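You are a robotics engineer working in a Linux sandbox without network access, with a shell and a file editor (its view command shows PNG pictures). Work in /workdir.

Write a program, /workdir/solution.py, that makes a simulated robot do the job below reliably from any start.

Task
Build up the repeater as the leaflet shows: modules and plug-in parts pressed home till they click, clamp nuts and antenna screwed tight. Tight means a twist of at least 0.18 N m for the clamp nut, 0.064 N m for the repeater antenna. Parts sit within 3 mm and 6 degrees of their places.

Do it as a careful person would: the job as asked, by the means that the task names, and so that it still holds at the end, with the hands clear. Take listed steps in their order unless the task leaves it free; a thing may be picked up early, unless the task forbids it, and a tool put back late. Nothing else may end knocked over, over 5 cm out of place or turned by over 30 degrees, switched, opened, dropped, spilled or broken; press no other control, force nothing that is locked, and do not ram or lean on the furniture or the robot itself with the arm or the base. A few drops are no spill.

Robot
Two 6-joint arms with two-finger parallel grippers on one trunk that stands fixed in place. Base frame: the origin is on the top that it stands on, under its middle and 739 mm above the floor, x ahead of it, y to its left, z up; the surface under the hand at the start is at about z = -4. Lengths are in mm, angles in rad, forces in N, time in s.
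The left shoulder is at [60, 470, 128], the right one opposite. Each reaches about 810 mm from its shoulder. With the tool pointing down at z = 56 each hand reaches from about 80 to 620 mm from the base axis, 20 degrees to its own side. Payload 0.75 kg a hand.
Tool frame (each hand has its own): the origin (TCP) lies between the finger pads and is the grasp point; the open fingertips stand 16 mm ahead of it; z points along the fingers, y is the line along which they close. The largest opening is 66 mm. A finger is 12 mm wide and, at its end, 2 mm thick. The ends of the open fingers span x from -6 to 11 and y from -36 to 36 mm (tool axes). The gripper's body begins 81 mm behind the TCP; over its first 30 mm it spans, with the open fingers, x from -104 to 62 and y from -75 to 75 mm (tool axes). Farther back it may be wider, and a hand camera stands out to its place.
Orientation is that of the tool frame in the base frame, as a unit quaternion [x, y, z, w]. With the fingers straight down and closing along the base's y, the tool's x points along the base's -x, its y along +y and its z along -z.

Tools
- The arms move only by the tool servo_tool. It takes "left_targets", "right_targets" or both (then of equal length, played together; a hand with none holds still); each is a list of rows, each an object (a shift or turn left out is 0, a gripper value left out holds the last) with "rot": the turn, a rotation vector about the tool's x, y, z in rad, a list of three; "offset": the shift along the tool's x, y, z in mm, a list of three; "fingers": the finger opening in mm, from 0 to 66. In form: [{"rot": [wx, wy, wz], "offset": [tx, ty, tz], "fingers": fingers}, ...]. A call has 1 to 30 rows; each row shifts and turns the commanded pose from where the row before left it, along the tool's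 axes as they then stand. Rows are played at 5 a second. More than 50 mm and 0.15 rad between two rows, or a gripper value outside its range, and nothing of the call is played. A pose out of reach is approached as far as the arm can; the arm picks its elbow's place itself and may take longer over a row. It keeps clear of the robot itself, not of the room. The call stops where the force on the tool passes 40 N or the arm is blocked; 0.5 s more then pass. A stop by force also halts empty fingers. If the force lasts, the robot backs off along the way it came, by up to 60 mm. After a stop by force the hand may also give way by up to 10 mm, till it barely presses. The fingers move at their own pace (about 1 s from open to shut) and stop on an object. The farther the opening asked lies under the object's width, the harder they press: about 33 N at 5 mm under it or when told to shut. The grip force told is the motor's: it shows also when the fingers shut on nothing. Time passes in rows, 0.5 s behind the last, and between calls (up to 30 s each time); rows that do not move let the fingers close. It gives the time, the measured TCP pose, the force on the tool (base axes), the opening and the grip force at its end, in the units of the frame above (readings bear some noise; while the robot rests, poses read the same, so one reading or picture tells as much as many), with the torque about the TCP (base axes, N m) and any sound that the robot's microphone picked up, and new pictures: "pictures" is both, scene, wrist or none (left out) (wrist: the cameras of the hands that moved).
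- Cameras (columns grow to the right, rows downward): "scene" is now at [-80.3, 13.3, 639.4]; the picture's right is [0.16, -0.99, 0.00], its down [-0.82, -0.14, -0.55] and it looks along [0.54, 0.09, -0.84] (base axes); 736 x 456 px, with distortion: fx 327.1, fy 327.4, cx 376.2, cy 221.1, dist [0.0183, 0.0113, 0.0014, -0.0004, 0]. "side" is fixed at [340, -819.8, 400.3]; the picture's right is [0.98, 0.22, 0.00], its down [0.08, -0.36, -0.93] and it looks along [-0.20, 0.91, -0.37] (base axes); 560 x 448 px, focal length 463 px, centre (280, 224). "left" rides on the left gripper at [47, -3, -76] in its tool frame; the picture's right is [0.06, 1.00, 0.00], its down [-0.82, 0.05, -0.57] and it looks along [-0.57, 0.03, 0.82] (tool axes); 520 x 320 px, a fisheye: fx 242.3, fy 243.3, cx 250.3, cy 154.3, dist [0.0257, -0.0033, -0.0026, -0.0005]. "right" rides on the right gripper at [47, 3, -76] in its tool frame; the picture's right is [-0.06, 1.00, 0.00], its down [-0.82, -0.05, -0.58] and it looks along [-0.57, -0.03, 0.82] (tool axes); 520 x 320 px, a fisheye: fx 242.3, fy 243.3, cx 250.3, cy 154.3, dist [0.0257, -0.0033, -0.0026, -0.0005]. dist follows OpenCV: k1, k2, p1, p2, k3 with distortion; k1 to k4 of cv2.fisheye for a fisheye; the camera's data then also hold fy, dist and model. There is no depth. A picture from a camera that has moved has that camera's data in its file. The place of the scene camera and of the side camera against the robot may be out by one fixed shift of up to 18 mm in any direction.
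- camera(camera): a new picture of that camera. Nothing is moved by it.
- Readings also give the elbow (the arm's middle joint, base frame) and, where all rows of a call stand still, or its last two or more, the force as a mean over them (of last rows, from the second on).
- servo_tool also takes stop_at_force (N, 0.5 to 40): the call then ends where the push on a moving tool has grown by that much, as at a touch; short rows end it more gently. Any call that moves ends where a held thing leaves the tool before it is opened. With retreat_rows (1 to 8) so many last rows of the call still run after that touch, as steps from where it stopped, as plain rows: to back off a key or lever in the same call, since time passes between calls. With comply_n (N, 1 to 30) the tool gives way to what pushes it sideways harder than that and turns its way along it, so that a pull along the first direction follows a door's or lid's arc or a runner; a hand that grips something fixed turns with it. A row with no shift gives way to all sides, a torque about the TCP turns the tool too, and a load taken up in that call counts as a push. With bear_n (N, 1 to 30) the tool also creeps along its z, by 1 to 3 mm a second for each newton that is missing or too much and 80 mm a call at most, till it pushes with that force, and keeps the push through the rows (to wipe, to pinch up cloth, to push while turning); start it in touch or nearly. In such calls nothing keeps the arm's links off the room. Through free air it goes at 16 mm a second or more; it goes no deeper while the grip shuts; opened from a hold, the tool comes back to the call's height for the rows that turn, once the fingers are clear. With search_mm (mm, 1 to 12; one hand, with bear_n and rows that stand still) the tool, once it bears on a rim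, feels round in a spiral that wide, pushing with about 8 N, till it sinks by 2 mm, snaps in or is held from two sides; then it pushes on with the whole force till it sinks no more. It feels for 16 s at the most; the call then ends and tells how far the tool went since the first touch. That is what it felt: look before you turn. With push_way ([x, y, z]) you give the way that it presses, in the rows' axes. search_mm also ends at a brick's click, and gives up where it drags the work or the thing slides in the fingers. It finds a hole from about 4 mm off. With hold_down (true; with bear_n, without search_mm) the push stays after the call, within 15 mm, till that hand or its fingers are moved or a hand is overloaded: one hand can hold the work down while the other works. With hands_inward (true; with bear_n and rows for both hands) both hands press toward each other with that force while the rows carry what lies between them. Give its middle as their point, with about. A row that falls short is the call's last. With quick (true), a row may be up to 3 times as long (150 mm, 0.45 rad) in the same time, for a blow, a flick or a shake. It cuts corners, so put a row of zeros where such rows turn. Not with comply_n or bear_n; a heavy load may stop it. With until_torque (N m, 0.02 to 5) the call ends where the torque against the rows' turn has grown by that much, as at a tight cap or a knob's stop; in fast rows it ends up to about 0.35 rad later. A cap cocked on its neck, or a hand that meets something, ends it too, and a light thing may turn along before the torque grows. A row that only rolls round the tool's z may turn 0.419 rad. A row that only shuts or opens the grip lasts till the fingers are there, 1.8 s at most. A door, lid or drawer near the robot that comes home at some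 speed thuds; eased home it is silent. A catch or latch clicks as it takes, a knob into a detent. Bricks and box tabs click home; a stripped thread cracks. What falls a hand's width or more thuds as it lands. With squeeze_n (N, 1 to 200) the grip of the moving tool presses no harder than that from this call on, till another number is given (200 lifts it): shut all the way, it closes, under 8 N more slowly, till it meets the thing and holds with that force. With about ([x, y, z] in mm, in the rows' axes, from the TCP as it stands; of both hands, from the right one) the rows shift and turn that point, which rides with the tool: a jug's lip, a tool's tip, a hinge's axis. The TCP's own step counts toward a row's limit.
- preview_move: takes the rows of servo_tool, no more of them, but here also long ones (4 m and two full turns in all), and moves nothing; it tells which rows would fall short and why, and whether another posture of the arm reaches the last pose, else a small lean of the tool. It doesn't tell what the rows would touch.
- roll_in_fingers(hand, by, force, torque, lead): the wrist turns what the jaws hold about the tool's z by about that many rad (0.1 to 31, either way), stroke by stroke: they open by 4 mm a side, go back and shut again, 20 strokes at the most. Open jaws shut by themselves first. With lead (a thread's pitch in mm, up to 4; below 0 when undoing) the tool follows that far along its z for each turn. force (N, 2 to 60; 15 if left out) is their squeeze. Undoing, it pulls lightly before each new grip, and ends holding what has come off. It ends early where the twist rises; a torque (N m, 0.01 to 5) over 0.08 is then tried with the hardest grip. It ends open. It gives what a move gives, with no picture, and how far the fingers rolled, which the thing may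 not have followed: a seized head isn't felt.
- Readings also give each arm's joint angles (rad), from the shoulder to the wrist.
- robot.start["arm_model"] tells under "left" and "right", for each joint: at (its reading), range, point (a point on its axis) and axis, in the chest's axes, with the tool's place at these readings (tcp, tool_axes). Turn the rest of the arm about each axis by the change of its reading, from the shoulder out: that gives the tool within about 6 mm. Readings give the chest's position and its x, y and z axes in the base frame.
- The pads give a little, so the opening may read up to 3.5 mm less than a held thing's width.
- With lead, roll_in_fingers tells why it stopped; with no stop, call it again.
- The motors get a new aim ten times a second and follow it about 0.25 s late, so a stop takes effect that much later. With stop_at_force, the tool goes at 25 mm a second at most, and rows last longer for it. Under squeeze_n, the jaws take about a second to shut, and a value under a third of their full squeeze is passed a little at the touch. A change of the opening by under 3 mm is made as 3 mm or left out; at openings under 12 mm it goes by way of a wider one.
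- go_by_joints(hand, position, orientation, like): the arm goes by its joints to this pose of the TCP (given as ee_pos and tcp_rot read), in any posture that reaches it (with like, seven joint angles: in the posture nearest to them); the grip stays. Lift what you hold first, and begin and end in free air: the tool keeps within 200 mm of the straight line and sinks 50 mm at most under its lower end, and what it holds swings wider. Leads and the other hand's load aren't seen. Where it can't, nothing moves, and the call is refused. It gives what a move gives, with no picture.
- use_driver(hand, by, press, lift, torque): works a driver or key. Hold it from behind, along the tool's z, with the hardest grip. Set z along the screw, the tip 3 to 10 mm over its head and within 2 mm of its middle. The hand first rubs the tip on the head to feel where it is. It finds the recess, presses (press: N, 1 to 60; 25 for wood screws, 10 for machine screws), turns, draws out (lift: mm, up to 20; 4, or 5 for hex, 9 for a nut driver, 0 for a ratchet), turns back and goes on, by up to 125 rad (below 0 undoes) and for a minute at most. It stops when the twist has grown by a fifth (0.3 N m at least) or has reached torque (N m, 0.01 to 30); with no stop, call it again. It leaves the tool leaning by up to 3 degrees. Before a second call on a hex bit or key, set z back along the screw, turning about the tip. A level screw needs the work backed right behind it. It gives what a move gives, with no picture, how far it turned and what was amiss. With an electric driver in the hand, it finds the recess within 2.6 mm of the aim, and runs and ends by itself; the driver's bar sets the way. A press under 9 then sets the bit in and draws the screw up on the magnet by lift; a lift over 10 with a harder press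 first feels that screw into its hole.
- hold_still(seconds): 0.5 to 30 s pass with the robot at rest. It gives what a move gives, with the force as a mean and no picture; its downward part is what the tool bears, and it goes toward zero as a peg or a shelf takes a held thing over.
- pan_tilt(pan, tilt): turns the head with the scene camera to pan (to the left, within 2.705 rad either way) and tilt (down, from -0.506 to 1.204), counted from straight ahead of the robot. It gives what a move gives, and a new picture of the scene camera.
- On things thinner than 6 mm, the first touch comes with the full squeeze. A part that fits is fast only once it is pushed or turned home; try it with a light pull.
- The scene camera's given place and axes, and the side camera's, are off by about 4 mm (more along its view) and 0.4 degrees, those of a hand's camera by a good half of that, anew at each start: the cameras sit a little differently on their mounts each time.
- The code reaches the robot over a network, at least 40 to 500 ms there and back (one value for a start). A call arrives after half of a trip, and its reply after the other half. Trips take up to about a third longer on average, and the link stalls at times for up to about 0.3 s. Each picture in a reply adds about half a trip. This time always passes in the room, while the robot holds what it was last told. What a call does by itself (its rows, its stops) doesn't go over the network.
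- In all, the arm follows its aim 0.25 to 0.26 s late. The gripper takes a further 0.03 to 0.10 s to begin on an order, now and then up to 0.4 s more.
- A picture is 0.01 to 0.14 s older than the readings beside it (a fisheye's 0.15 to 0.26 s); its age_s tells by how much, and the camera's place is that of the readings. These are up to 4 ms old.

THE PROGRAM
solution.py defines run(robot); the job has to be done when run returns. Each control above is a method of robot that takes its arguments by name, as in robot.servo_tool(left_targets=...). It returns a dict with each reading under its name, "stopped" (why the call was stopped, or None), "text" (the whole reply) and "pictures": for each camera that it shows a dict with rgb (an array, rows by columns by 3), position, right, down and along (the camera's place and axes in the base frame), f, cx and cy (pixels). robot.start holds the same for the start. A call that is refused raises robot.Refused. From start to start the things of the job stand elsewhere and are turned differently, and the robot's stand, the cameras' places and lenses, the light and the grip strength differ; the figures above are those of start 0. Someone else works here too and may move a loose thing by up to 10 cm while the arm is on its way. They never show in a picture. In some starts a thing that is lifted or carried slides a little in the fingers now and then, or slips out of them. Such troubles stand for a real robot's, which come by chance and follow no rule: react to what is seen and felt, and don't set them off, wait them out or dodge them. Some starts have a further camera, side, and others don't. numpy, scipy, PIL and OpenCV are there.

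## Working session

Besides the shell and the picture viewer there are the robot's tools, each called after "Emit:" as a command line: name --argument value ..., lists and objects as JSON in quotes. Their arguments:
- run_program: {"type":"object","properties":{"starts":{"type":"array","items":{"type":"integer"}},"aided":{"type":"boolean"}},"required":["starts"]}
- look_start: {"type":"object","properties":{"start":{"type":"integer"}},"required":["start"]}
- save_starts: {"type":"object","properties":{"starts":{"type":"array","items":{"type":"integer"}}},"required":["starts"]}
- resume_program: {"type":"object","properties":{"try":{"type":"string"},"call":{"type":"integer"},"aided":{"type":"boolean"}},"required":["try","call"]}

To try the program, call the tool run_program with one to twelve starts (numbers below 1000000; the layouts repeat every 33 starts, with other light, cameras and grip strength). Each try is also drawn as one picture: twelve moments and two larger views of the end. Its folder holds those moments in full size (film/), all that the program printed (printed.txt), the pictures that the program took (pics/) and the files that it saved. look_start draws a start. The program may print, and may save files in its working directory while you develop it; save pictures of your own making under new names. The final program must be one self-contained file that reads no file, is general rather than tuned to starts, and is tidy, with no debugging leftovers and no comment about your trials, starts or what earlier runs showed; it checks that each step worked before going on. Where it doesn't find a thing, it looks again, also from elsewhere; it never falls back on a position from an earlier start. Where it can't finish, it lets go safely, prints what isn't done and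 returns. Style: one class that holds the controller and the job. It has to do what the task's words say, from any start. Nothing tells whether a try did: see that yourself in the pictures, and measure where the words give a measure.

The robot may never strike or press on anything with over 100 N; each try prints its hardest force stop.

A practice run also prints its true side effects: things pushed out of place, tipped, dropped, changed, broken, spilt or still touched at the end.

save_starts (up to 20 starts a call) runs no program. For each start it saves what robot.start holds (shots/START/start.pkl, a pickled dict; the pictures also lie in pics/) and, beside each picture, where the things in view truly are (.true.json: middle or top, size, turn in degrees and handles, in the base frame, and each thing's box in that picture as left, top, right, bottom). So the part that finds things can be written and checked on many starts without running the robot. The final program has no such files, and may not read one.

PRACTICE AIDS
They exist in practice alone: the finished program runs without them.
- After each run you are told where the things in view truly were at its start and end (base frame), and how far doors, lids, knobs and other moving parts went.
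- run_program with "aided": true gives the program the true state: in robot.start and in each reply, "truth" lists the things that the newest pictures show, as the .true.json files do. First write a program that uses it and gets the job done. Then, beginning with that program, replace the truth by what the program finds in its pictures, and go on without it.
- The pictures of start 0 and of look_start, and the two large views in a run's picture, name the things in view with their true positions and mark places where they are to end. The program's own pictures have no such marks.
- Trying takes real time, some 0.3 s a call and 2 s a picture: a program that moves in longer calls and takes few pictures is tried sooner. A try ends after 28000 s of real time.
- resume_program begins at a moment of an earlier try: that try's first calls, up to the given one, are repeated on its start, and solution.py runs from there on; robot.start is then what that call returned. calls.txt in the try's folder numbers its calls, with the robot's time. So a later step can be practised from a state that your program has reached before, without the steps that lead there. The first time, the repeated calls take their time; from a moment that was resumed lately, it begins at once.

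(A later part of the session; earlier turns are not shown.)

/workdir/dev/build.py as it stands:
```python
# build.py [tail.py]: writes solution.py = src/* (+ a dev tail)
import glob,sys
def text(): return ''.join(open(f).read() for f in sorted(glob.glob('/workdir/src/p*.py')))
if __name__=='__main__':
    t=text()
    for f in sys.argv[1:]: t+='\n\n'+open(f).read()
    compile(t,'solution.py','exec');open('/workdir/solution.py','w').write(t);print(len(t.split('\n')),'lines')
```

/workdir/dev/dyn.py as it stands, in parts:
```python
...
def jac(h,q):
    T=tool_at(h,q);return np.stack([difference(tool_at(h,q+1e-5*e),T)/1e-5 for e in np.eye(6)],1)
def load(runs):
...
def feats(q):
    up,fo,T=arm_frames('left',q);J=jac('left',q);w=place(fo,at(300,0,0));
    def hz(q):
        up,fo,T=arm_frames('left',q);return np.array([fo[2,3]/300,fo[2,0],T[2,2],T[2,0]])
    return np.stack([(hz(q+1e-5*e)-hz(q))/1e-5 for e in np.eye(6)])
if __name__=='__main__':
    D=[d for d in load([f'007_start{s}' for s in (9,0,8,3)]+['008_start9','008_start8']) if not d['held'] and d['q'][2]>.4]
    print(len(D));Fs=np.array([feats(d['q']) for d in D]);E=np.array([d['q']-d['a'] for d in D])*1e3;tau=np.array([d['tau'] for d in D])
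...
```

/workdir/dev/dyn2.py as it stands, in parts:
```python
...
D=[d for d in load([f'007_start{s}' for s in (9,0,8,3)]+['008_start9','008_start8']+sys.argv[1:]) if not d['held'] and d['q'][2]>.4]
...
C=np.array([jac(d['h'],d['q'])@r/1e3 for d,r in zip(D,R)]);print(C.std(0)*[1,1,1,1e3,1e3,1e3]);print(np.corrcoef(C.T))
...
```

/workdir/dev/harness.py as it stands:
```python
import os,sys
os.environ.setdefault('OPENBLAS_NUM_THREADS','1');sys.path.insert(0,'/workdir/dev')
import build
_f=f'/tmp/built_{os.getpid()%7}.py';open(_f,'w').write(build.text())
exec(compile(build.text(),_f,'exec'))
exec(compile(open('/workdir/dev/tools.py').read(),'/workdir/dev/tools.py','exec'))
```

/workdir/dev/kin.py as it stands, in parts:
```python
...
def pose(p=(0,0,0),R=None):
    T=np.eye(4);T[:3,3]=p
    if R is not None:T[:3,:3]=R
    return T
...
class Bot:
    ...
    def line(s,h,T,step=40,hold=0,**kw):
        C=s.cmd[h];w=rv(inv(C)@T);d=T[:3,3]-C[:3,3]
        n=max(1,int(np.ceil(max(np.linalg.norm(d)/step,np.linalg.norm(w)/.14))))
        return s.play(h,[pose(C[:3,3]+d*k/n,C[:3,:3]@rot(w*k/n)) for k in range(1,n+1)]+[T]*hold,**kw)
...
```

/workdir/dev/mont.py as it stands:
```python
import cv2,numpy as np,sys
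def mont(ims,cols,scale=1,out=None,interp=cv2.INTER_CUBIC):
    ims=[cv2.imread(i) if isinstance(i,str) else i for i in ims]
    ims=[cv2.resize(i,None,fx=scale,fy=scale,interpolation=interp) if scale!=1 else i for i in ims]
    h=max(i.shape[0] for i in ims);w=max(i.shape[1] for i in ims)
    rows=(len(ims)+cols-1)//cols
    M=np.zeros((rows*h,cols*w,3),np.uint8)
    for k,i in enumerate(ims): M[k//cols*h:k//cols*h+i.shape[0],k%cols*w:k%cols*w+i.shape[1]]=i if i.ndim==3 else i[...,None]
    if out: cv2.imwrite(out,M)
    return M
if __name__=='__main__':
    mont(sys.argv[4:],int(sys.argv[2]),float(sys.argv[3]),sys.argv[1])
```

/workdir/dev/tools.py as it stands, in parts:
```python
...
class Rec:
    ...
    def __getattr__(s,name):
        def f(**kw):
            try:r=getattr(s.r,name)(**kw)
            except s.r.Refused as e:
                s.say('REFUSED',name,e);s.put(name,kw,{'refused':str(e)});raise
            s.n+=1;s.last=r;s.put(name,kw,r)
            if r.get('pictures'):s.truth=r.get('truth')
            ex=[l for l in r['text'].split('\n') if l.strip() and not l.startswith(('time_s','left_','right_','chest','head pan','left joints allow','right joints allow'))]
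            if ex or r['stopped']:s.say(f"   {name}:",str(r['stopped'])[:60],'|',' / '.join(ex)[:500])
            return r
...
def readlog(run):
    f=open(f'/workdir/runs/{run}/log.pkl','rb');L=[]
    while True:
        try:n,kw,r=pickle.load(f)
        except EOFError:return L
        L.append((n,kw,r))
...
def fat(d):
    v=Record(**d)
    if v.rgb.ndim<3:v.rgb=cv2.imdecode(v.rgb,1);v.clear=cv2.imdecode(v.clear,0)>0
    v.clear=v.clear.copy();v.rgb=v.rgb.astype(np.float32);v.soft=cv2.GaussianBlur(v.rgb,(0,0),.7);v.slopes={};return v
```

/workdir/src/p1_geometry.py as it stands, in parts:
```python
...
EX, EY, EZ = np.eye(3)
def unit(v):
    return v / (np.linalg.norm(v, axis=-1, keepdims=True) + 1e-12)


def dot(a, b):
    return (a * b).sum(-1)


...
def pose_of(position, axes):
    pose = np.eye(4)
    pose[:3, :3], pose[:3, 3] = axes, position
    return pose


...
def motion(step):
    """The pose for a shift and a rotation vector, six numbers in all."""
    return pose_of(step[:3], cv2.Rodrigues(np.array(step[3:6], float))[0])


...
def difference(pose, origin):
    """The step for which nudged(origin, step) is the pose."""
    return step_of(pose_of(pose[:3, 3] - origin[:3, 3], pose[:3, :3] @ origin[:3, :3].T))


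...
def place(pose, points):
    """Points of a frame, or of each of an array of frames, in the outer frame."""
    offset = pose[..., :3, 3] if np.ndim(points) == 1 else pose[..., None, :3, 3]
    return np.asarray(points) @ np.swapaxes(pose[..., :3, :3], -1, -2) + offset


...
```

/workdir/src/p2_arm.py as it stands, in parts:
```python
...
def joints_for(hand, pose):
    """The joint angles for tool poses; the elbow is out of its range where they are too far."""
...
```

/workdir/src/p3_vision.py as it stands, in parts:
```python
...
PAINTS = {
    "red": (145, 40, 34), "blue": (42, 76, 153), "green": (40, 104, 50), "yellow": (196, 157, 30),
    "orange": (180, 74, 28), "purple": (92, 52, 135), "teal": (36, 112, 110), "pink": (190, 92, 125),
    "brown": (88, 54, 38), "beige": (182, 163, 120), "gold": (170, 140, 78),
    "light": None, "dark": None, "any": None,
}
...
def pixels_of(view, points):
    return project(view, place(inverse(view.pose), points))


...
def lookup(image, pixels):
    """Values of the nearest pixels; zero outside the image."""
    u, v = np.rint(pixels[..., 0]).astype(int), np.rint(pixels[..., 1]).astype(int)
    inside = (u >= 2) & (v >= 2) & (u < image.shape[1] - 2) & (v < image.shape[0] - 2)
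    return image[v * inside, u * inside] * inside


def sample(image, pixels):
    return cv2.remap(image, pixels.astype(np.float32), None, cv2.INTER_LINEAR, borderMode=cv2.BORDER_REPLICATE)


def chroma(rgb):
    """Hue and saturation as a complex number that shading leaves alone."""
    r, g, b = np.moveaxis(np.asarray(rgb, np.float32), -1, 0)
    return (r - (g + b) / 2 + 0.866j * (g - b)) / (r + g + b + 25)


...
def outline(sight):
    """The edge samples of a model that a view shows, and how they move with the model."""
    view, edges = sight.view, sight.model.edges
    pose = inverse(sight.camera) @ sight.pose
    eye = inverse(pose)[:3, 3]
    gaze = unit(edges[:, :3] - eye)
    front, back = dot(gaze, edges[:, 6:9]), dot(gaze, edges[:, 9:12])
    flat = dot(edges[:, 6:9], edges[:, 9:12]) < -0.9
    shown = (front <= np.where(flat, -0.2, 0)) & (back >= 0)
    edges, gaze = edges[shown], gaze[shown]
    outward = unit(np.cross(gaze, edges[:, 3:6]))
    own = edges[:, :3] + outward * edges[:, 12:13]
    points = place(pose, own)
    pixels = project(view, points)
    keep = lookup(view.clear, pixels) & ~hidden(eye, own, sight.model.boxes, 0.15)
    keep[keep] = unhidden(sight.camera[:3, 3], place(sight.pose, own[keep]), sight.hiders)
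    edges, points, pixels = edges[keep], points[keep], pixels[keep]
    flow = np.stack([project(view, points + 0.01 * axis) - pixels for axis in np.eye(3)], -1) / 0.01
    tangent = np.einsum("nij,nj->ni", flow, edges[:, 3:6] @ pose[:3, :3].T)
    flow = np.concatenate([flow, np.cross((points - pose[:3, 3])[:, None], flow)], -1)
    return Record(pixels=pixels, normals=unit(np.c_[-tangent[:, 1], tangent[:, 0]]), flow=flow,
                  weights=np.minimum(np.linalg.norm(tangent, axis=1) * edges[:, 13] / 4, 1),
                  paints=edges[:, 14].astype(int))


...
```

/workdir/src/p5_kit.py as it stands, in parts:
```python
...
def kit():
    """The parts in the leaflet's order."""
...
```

```bash
cd /workdir && sed -i "s/'left joints allow','right joints allow'/'left joints allow','right joints allow','stops so far'/" dev/tools.py && cat > dev/dyn3.py <<'E'
from dyn import *
L=readlog('011_start9');h='left'
print(L[20][2]['text'].split('\n')[-1][:600])
P=lambda r:pose_of(r[h+'_ee_pos'],Rotation.from_quat(r[h+'_tcp_rot']).as_matrix())
A=P(L[48][2]);
import pickle
for i in range(49,149):
    n,kw,r=L[i]
    for row in kw['left_targets']:A=A@motion(np.r_[row['offset'],row['rot']])
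    if i%5==3:print(i,difference(P(r),A)*[1,1,1,1e3,1e3,1e3],np.round(row['offset'],3).tolist(),np.array(row['rot'])*1e3)
E
python dev/dyn3.py | sed 's/  */ /g'
```

```text
stopped in row 2 (right hand): the force on the tool passed its limit at 40 N (the readings are from after the stop); the commanded pose is now the measured one
53 [-0.55 -0.11 -0.05 -0.95 0.57 -0.62] [-0.524, 1.933, 0.114] [-0.3 0.16 -4.04]
58 [-0.38 -0.1 -0.12 -1.94 1.03 -0.08] [-0.524, 1.933, 0.114] [-0.3 0.16 -4.04]
63 [-0.5 0.05 -0.18 -0.36 2.78 -0.63] [-0.524, 1.933, 0.114] [-0.3 0.16 -4.04]
68 [-1. 0.73 0.54 3.7 5.71 0.13] [-0.524, 1.933, 0.114] [-0.3 0.16 -4.04]
73 [-1.28 0.95 0.46 0.8 6.85 -1.24] [-0.132, 0.483, 0.028] [-0.08 0.04 -1.01]
78 [-1.33 0.81 1.57 -2.82 6.05 -0.14] [-0.132, 0.483, 0.028] [-0.08 0.04 -1.01]
83 [-2.66 2.72 1.67 -0.79 9.67 0.57] [-0.132, 0.483, 0.028] [-0.08 0.04 -1.01]
88 [-1.65 2.96 1.97 -6.36 9.26 2.91] [-0.132, 0.483, 0.028] [-0.08 0.04 -1.01]
93 [ -0.51 2.36 4.46 -12.97 4.93 3.24] [-0.053, 0.193, 0.011] [-0.03 0.02 -0.4 ]
98 [ 0.66 1.8 8.84 -16.87 1.9 -0.72] [-0.053, 0.193, 0.011] [-0.03 0.02 -0.4 ]
103 [ 3.58 1.4 14.02 -26.27 -6.01 -0.55] [-0.053, 0.193, 0.011] [-0.03 0.02 -0.4 ]
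108 [ 5.44 0.45 14.69 -28.36 -3.41 -8.75] [-0.053, 0.193, 0.011] [-0.03 0.02 -0.4 ]
113 [ 5.28 0.12 14.82 -30.79 -2.86 -8.28] [-0.026, 0.097, 0.006] [-0.02 0.01 -0.2 ]
118 [ 3.95 0.16 12.35 -28.23 0.58 -12.46] [-0.026, 0.097, 0.006] [-0.02 0.01 -0.2 ]
123 [ 2.76 0.96 9.78 -23.41 5.59 -13.61] [-0.026, 0.097, 0.006] [-0.02 0.01 -0.2 ]
128 [ 2.31 1.63 7.91 -23.41 7.61 -15.47] [-0.026, 0.097, 0.006] [-0.02 0.01 -0.2 ]
133 [ -1.01 -2.13 7.83 -23.59 7.82 -25.62] [-0.011, 0.039, 0.002] [-0.01 0. -0.08]
138 [ -4.08 -5.83 7.65 -23.77 8.03 -35.76] [-0.011, 0.039, 0.002] [-0.01 0. -0.08]
143 [ -7.32 -9.66 7.58 -23.95 8.24 -45.9 ] [-0.011, 0.039, 0.002] [-0.01 0. -0.08]
148 [-10.62 -13.52 7.5 -24.13 8.45 -56.05] [-0.011, 0.039, 0.002] [-0.01 0. -0.08]
```

```bash
cd /workdir && sed -i '$d' dev/dyn3.py && cat >> dev/dyn3.py <<'E'
    if i%4==0 and i<130:print(i,r['left_ee_pos'],((joints_for(h,P(r))-joints_for(h,A))*1e3).round(),r['left_contact_force'],r['left_wrist_torque'])
E
python dev/dyn3.py | sed 's/  */ /g' | tail -n +2; python dev/mont.py v/a.png 3 0.7 $(ls runs/011_start9/film/* | sed -n 4,9p)
```

```text
52 [333.6, 56.7, 144.1] [ 2. -0. -1. -1. 0. -1.] [6.6, -9.9, 0.2] [0.07, 0.05, -0.01]
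56 [339.2, 60.6, 143.7] [-1. -1. 2. -2. -2. -0.] [4.6, -6.5, -0.6] [0.03, -0.01, 0.0]
60 [346.0, 65.4, 143.8] [ 0. -2. 3. -2. -3. 2.] [7.9, -11.7, 1.6] [0.16, 0.05, 0.01]
64 [352.4, 70.0, 143.8] [-1. -1. 2. 0. -0. -0.] [8.2, -11.8, 0.7] [0.16, 0.07, -0.02]
68 [358.4, 75.5, 144.6] [ 0. 0. -2. -3. 8. 1.] [-0.8, 0.1, -3.5] [-0.17, -0.23, -0.03]
72 [365.4, 81.3, 144.7] [ 3. -2. 1. -3. 7. 4.] [3.6, -4.6, -2.4] [0.01, -0.13, -0.01]
76 [371.1, 85.4, 144.9] [ 1. -3. 2. -4. 3. -2.] [6.1, -7.8, -1.0] [0.05, -0.1, 0.0]
80 [377.1, 91.0, 145.4] [ 4. -6. 6. -10. 2. 5.] [10.1, -12.4, 2.6] [0.3, 0.12, 0.02]
84 [381.4, 97.1, 146.0] [ 1. -11. 12. -8. 4. 0.] [5.7, -6.1, -1.2] [0.08, 0.19, 0.03]
88 [388.9, 103.0, 146.4] [ 6. -13. 14. -11. -0. 4.] [6.0, -6.8, -1.5] [0.06, -0.08, -0.01]
92 [394.5, 107.7, 147.0] [ 4. -15. 15. -10. -3. 3.] [-2.4, 0.4, -4.6] [-0.27, -0.12, -0.01]
96 [402.5, 113.1, 151.7] [ 9. -14. -1. -15. 7. 9.] [-3.5, 4.4, -2.9] [-0.23, -0.27, -0.02]
100 [409.5, 118.6, 154.3] [ 11. -17. -5. -15. 7. 17.] [-5.9, 6.1, -3.8] [-0.16, -0.25, 0.01]
104 [418.1, 122.8, 159.3] [ 13. -12. -28. -15. 16. 20.] [-9.8, 8.4, -3.3] [-0.17, -0.26, 0.01]
108 [425.0, 128.2, 159.6] [ 16. -7. -37. -19. 21. 27.] [-10.0, 9.5, -3.8] [-0.09, -0.27, -0.02]
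112 [427.8, 131.0, 159.8] [ 17. -8. -37. -21. 20. 28.] [-0.5, 1.5, 0.9] [0.1, -0.06, -0.02]
116 [430.5, 133.7, 159.6] [ 16. -7. -37. -22. 19. 31.] [4.2, -3.6, 3.3] [0.21, 0.06, -0.01]
120 [431.1, 137.0, 155.3] [ 15. -7. -23. -24. 13. 29.] [1.2, -1.7, -0.6] [-0.1, 0.0, 0.01]
124 [433.4, 140.6, 155.0] [ 14. -7. -22. -22. 15. 28.] [2.2, -2.6, -0.8] [-0.15, 0.01, 0.03]
128 [435.5, 144.1, 153.1] [ 15. -8. -13. -24. 10. 33.] [9.1, -9.5, 2.1] [0.24, 0.17, 0.01]
```

View /workdir/v/a.png

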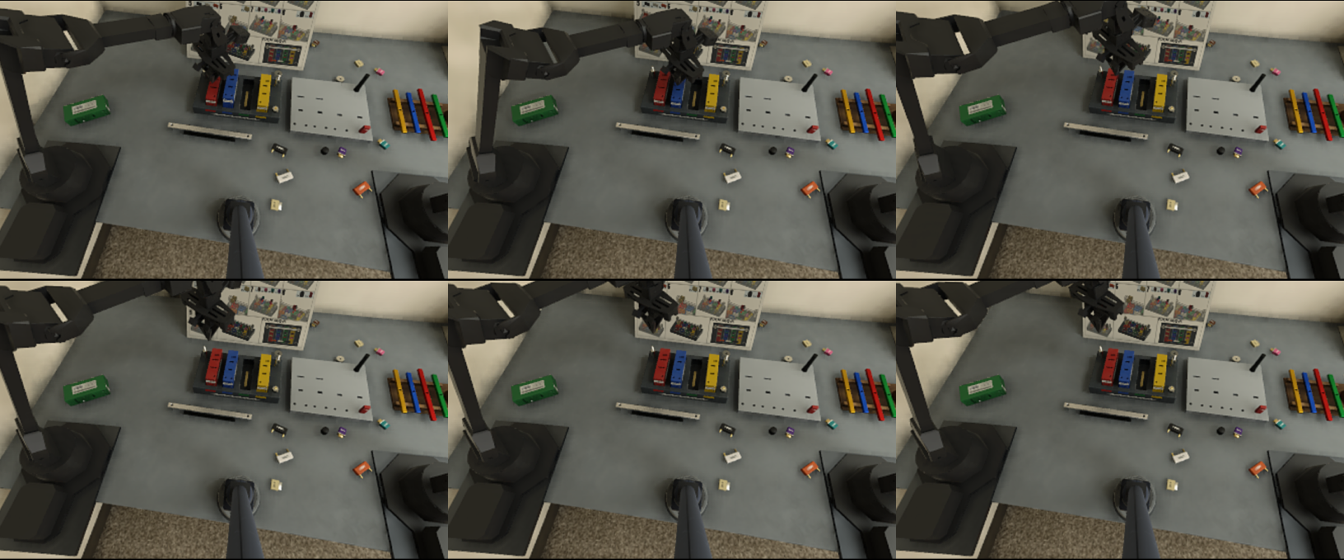

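```bash
cd /workdir && cat dev/plot.py | head -20; cat >> dev/dyn2.py <<'E'
im=np.full((1000,1500,3),255,np.uint8);x=0
for run in sorted({d['run'] for d in D}):
    m=[i for i,d in enumerate(D) if d['run']==run and d['h']=='left']
    for k in range(6):
        pts=np.array([(x+3.6*n,80+140*k-C[i,k]*(18 if k<3 else 6e3)) for n,i in enumerate(m)]).astype(np.int32)
        cv2.line(im,(0,80+140*k),(1500,80+140*k),(180,180,180));cv2.polylines(im,[pts],False,(200,0,0) if k<3 else (0,0,200),1,cv2.LINE_AA)
    for n,i in enumerate(m):cv2.line(im,(int(x+3.6*n),990),(int(x+3.6*n),990-3*len(D[i]['P'])),(0,0,0))
    x+=3.6*len(m)+12;cv2.line(im,(int(x-8),0),(int(x-8),1000),(0,160,0))
cv2.imwrite('/workdir/v/a.png',im)
E
python dev/dyn2.py >/dev/null
```

```text
import numpy as np,cv2
COL=[(200,0,0),(0,140,0),(0,0,220),(0,150,200),(160,0,160),(160,160,0),(0,0,0),(120,120,120)]
def plot(series,title='',w=460,h=300,line=True):
    im=np.full((h,w,3),255,np.uint8)
    X=np.concatenate([np.asarray(s[0],float) for s in series]);Y=np.concatenate([np.asarray(s[1],float) for s in series])
    x0,x1,y0,y1=X.min(),X.max()+1e-9,Y.min(),Y.max()+1e-9
    f=lambda x,y:np.stack([45+(np.asarray(x)-x0)/(x1-x0)*(w-55),h-20-(np.asarray(y)-y0)/(y1-y0)*(h-40)],-1).astype(np.int32)
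    def ticks(a,b):
        st=10**np.floor(np.log10((b-a)/3));st*= 5 if (b-a)/st>20 else 2 if (b-a)/st>8 else 1
        return np.arange(np.ceil(a/st),np.floor(b/st)+1)*st
    for t in ticks(x0,x1):
        p=f(t,y0);cv2.line(im,tuple(p),tuple(f(t,y1)),(225,225,225));cv2.putText(im,f'{t:g}',(p[0]-8,h-5),0,.35,(0,0,0))
    for t in ticks(y0,y1):
        p=f(x0,t);cv2.line(im,tuple(p),tuple(f(x1,t)),(225,225,225));cv2.putText(im,f'{t:g}',(2,p[1]+4),0,.35,(0,0,0))
    for k,s in enumerate(series):
        P=f(s[0],s[1])
        if line: cv2.polylines(im,[P],False,COL[k%8],1,cv2.LINE_AA)
        for p in P: cv2.circle(im,tuple(p),2,COL[k%8],-1)
    cv2.putText(im,title,(50,13),0,.45,(0,0,0));return im
```

View /workdir/v/a.png

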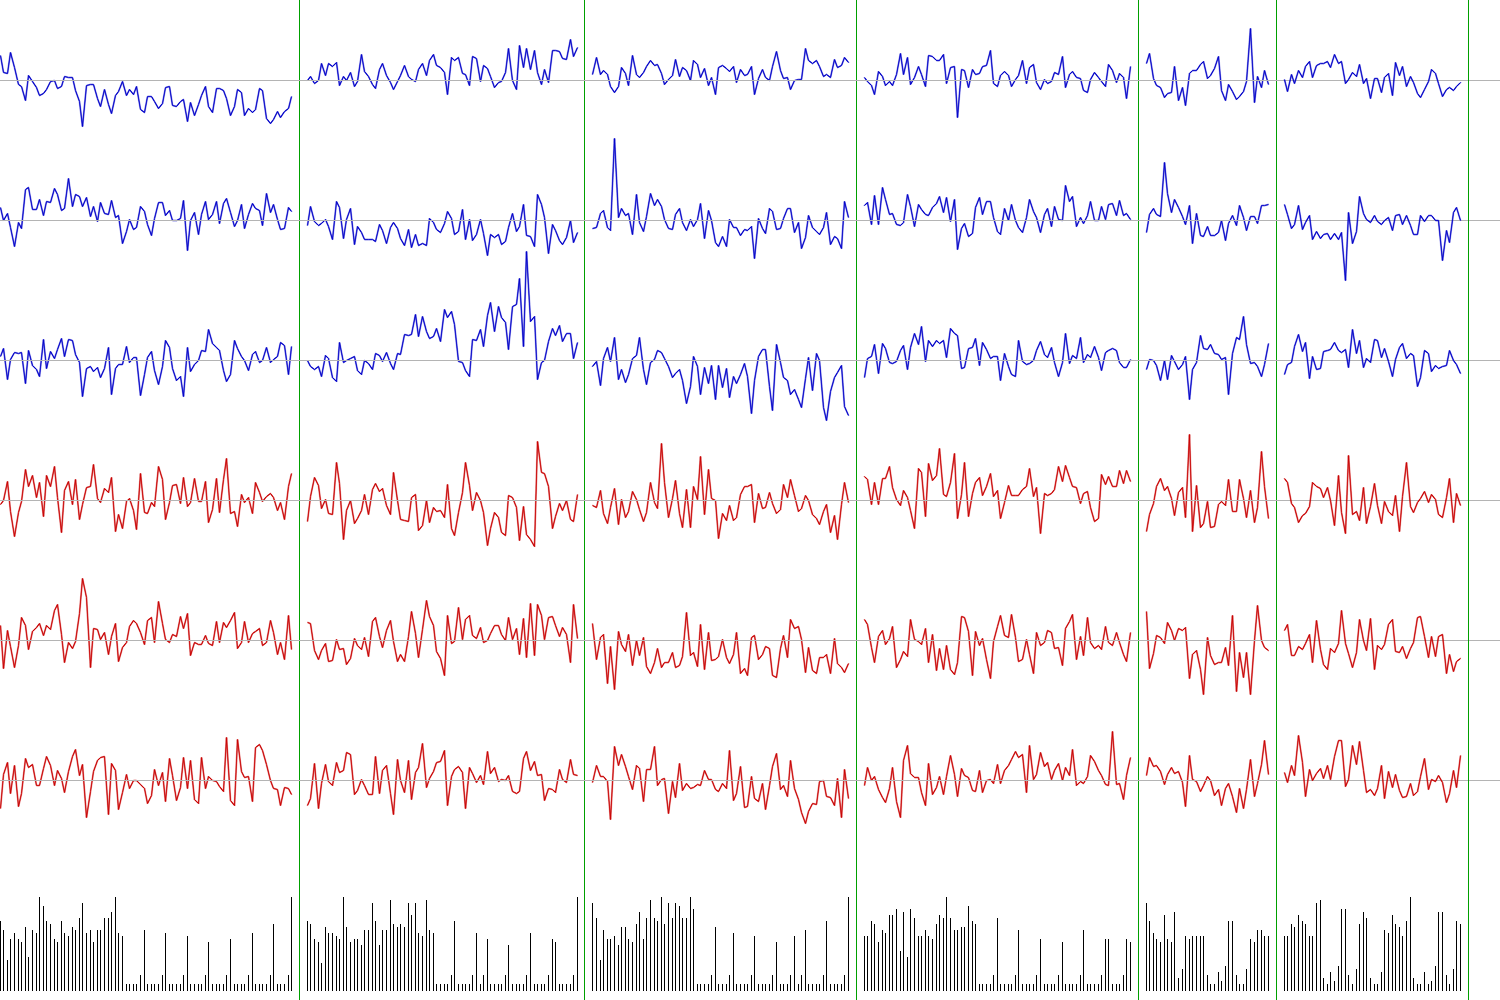

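```bash
cd /workdir && cat > dev/dyn4.py <<'E'
from dyn import *
from scipy.optimize import least_squares
D=[d for d in load([f'007_start{s}' for s in (9,0,8,3)]+['008_start9','008_start8']+sys.argv[1:]) if not d['held'] and d['q'][2]>.4]
Fs=np.array([feats(d['q']) for d in D]);J=np.array([jac(d['h'],d['q']) for d in D])*np.array([1,1,1,300,300,300])[:,None]/1e3
N=max(len(d['P']) for d in D);P=np.array([np.r_[[d['P'][0]]*(N-len(d['P'])+1),d['P']] for d in D])*1e3;Q=np.array([d['q'] for d in D])*1e3;Q0=np.array([d['q0'] for d in D])*1e3
def f(c,m=slice(None),full=0):
    g=-(Fs[m]@c[:4])/np.r_[100,245,c[4:8]]*1e3;b=c[8:14]+c[14]*abs(g);q=Q0[m].copy()
    for a in P[m].swapaxes(0,1):q=np.clip(q,a+g-b,a+g+b)
    r=np.einsum('nij,nj->ni',J[m],Q[m]-q)
    return r if full else np.r_[r.ravel(),(c-c0)/(abs(c0)+.1)*w]
c0=np.array([4,2.5,.9,0,245,55,100,20,2.3,3,3,3,3,3,.5]);w=.3
c=least_squares(f,c0,loss='soft_l1',x_scale=abs(c0)+.1).x;r=f(c,full=1);print(c.round(3).tolist(),'\n',r.mean(0),1.48*np.median(abs(r),0))
c0=c.copy();w=3
for run in sorted({d['run'] for d in D}):
    m=np.array([d['run']==run for d in D]);x=least_squares(f,c0,args=(m,),loss='soft_l1',x_scale=abs(c0)+.1).x;print(run,x,1.48*np.median(abs(f(x,m,1)),0))
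E
python dev/dyn4.py | sed 's/  */ /g'
```

```text
[3.665, 2.662, 0.581, -0.012, 335.818, 91.095, 204.652, 4.743, 2.186, 3.273, 3.236, 1.543, 2.727, 2.45, 0.53] 
 [-0.16 -0.05 -0. 0.09 -0.08 0.04] [0.79 0.82 0.76 0.88 0.85 0.86]
007_start0 [ 3.88 2.29 0.58 -0.01 221.15 80.06 194.26 4.28 1.89 3.49 1.34 1.24 2.33 2.78 0.55] [0.99 0.77 0.69 0.93 0.78 0.94]
007_start3 [ 2.99 2.83 0.45 -0.01 376.57 64.95 209.5 4.72 2.35 2.2 4.49 1.43 3.45 2.56 0.6 ] [0.85 0.81 0.58 0.84 0.83 0.79]
007_start8 [ 3.72 3.05 0.62 -0.01 441.12 108.5 185.92 4.79 1.95 2.89 3.29 1.72 2.55 2.29 0.49] [0.62 0.66 0.9 0.78 1.13 0.83]
007_start9 [ 3.73 2.71 0.54 -0.01 371.1 95.37 241.87 4.92 2.36 3.02 2.59 1.76 2.85 2.49 0.55] [0.51 0.73 0.6 0.93 0.74 0.86]
008_start8 [ 4.3 2.35 0.6 -0.01 274.26 88.41 207.58 4.84 2.76 4.52 3.08 1.39 2.35 2.67 0.43] [0.89 0.6 0.59 0.75 0.85 0.58]
008_start9 [ 3.58 2.63 0.62 -0.02 352.57 103.47 182.02 4.63 2.3 3.36 3.38 1.73 2.87 2.09 0.54] [0.63 0.6 0.64 0.72 0.81 0.77]
```

```bash
cd /workdir && cat >> dev/tools.py <<'E'
def readspy(run):
    f=open(f'/workdir/runs/{run}/spy.pkl','rb');L=[]
    while True:
        try:L.append(pickle.load(f))
        except EOFError:return L
E
cat > dev/t4.py <<'E'
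from harness import *
K={p.name:p for p in kit()}
for run in ('008_start9','008_start8'):
  for tag,n,k in readspy(run):
    if tag!='rec':continue
    p=K[k['name']];v=fat(k['views'][-1]);pose=k['out'];pts=place(pose,p.spots[:,:3]);nn=p.spots[:,3:6]@pose[:3,:3].T
    px=pixels_of(v,pts);f=dot(unit(v.pose[:3,3]-pts),nn);seen=(f>.2)&lookup(v.clear,px);c=sample(v.rgb,px[None])[0];o=''
    for name,d in (('front',-EY),('rear',EY),('top',EZ),('bot',-EZ)):
        m=seen&(p.spots[:,3:6]@d>.5)
        if m.any():o+=f" {name} {np.median(c[m],0).round()} {np.median(chroma(c[m])/chroma(PAINTS[p.paint])):.2f}"
    if o:print(run[-1],n,p.paint,o)
E
python dev/t4.py | sed 's/  */ /g'
```

```text
9 18 red rear [51. 17. 14.] 0.74+0.03j bot [63. 60. 47.] 0.11+0.14j
9 60 blue top [ 46. 67. 112.] 0.69-0.02j
9 61 blue front [155. 150. 135.] -0.12-0.01j top [ 53. 76. 124.] 0.68-0.01j
9 89 green rear [29. 43. 24.] 0.45-0.17j top [28. 64. 32.] 0.83-0.02j
9 91 green front [135. 133. 117.] 0.04-0.16j top [26. 59. 30.] 0.86-0.05j
9 93 yellow rear [75. 59. 13.] 0.87-0.03j top [139. 114. 21.] 0.98+0.02j
8 15 red top [143. 47. 39.] 0.89+0.02j
8 17 red front [181. 173. 156.] 0.07+0.08j top [156. 63. 48.] 0.77+0.07j
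8 45 blue front [102. 98. 83.] -0.18-0.03j bot [48. 48. 37.] -0.17-0.06j
8 92 green top [53. 69. 50.] 0.32-0.08j
```

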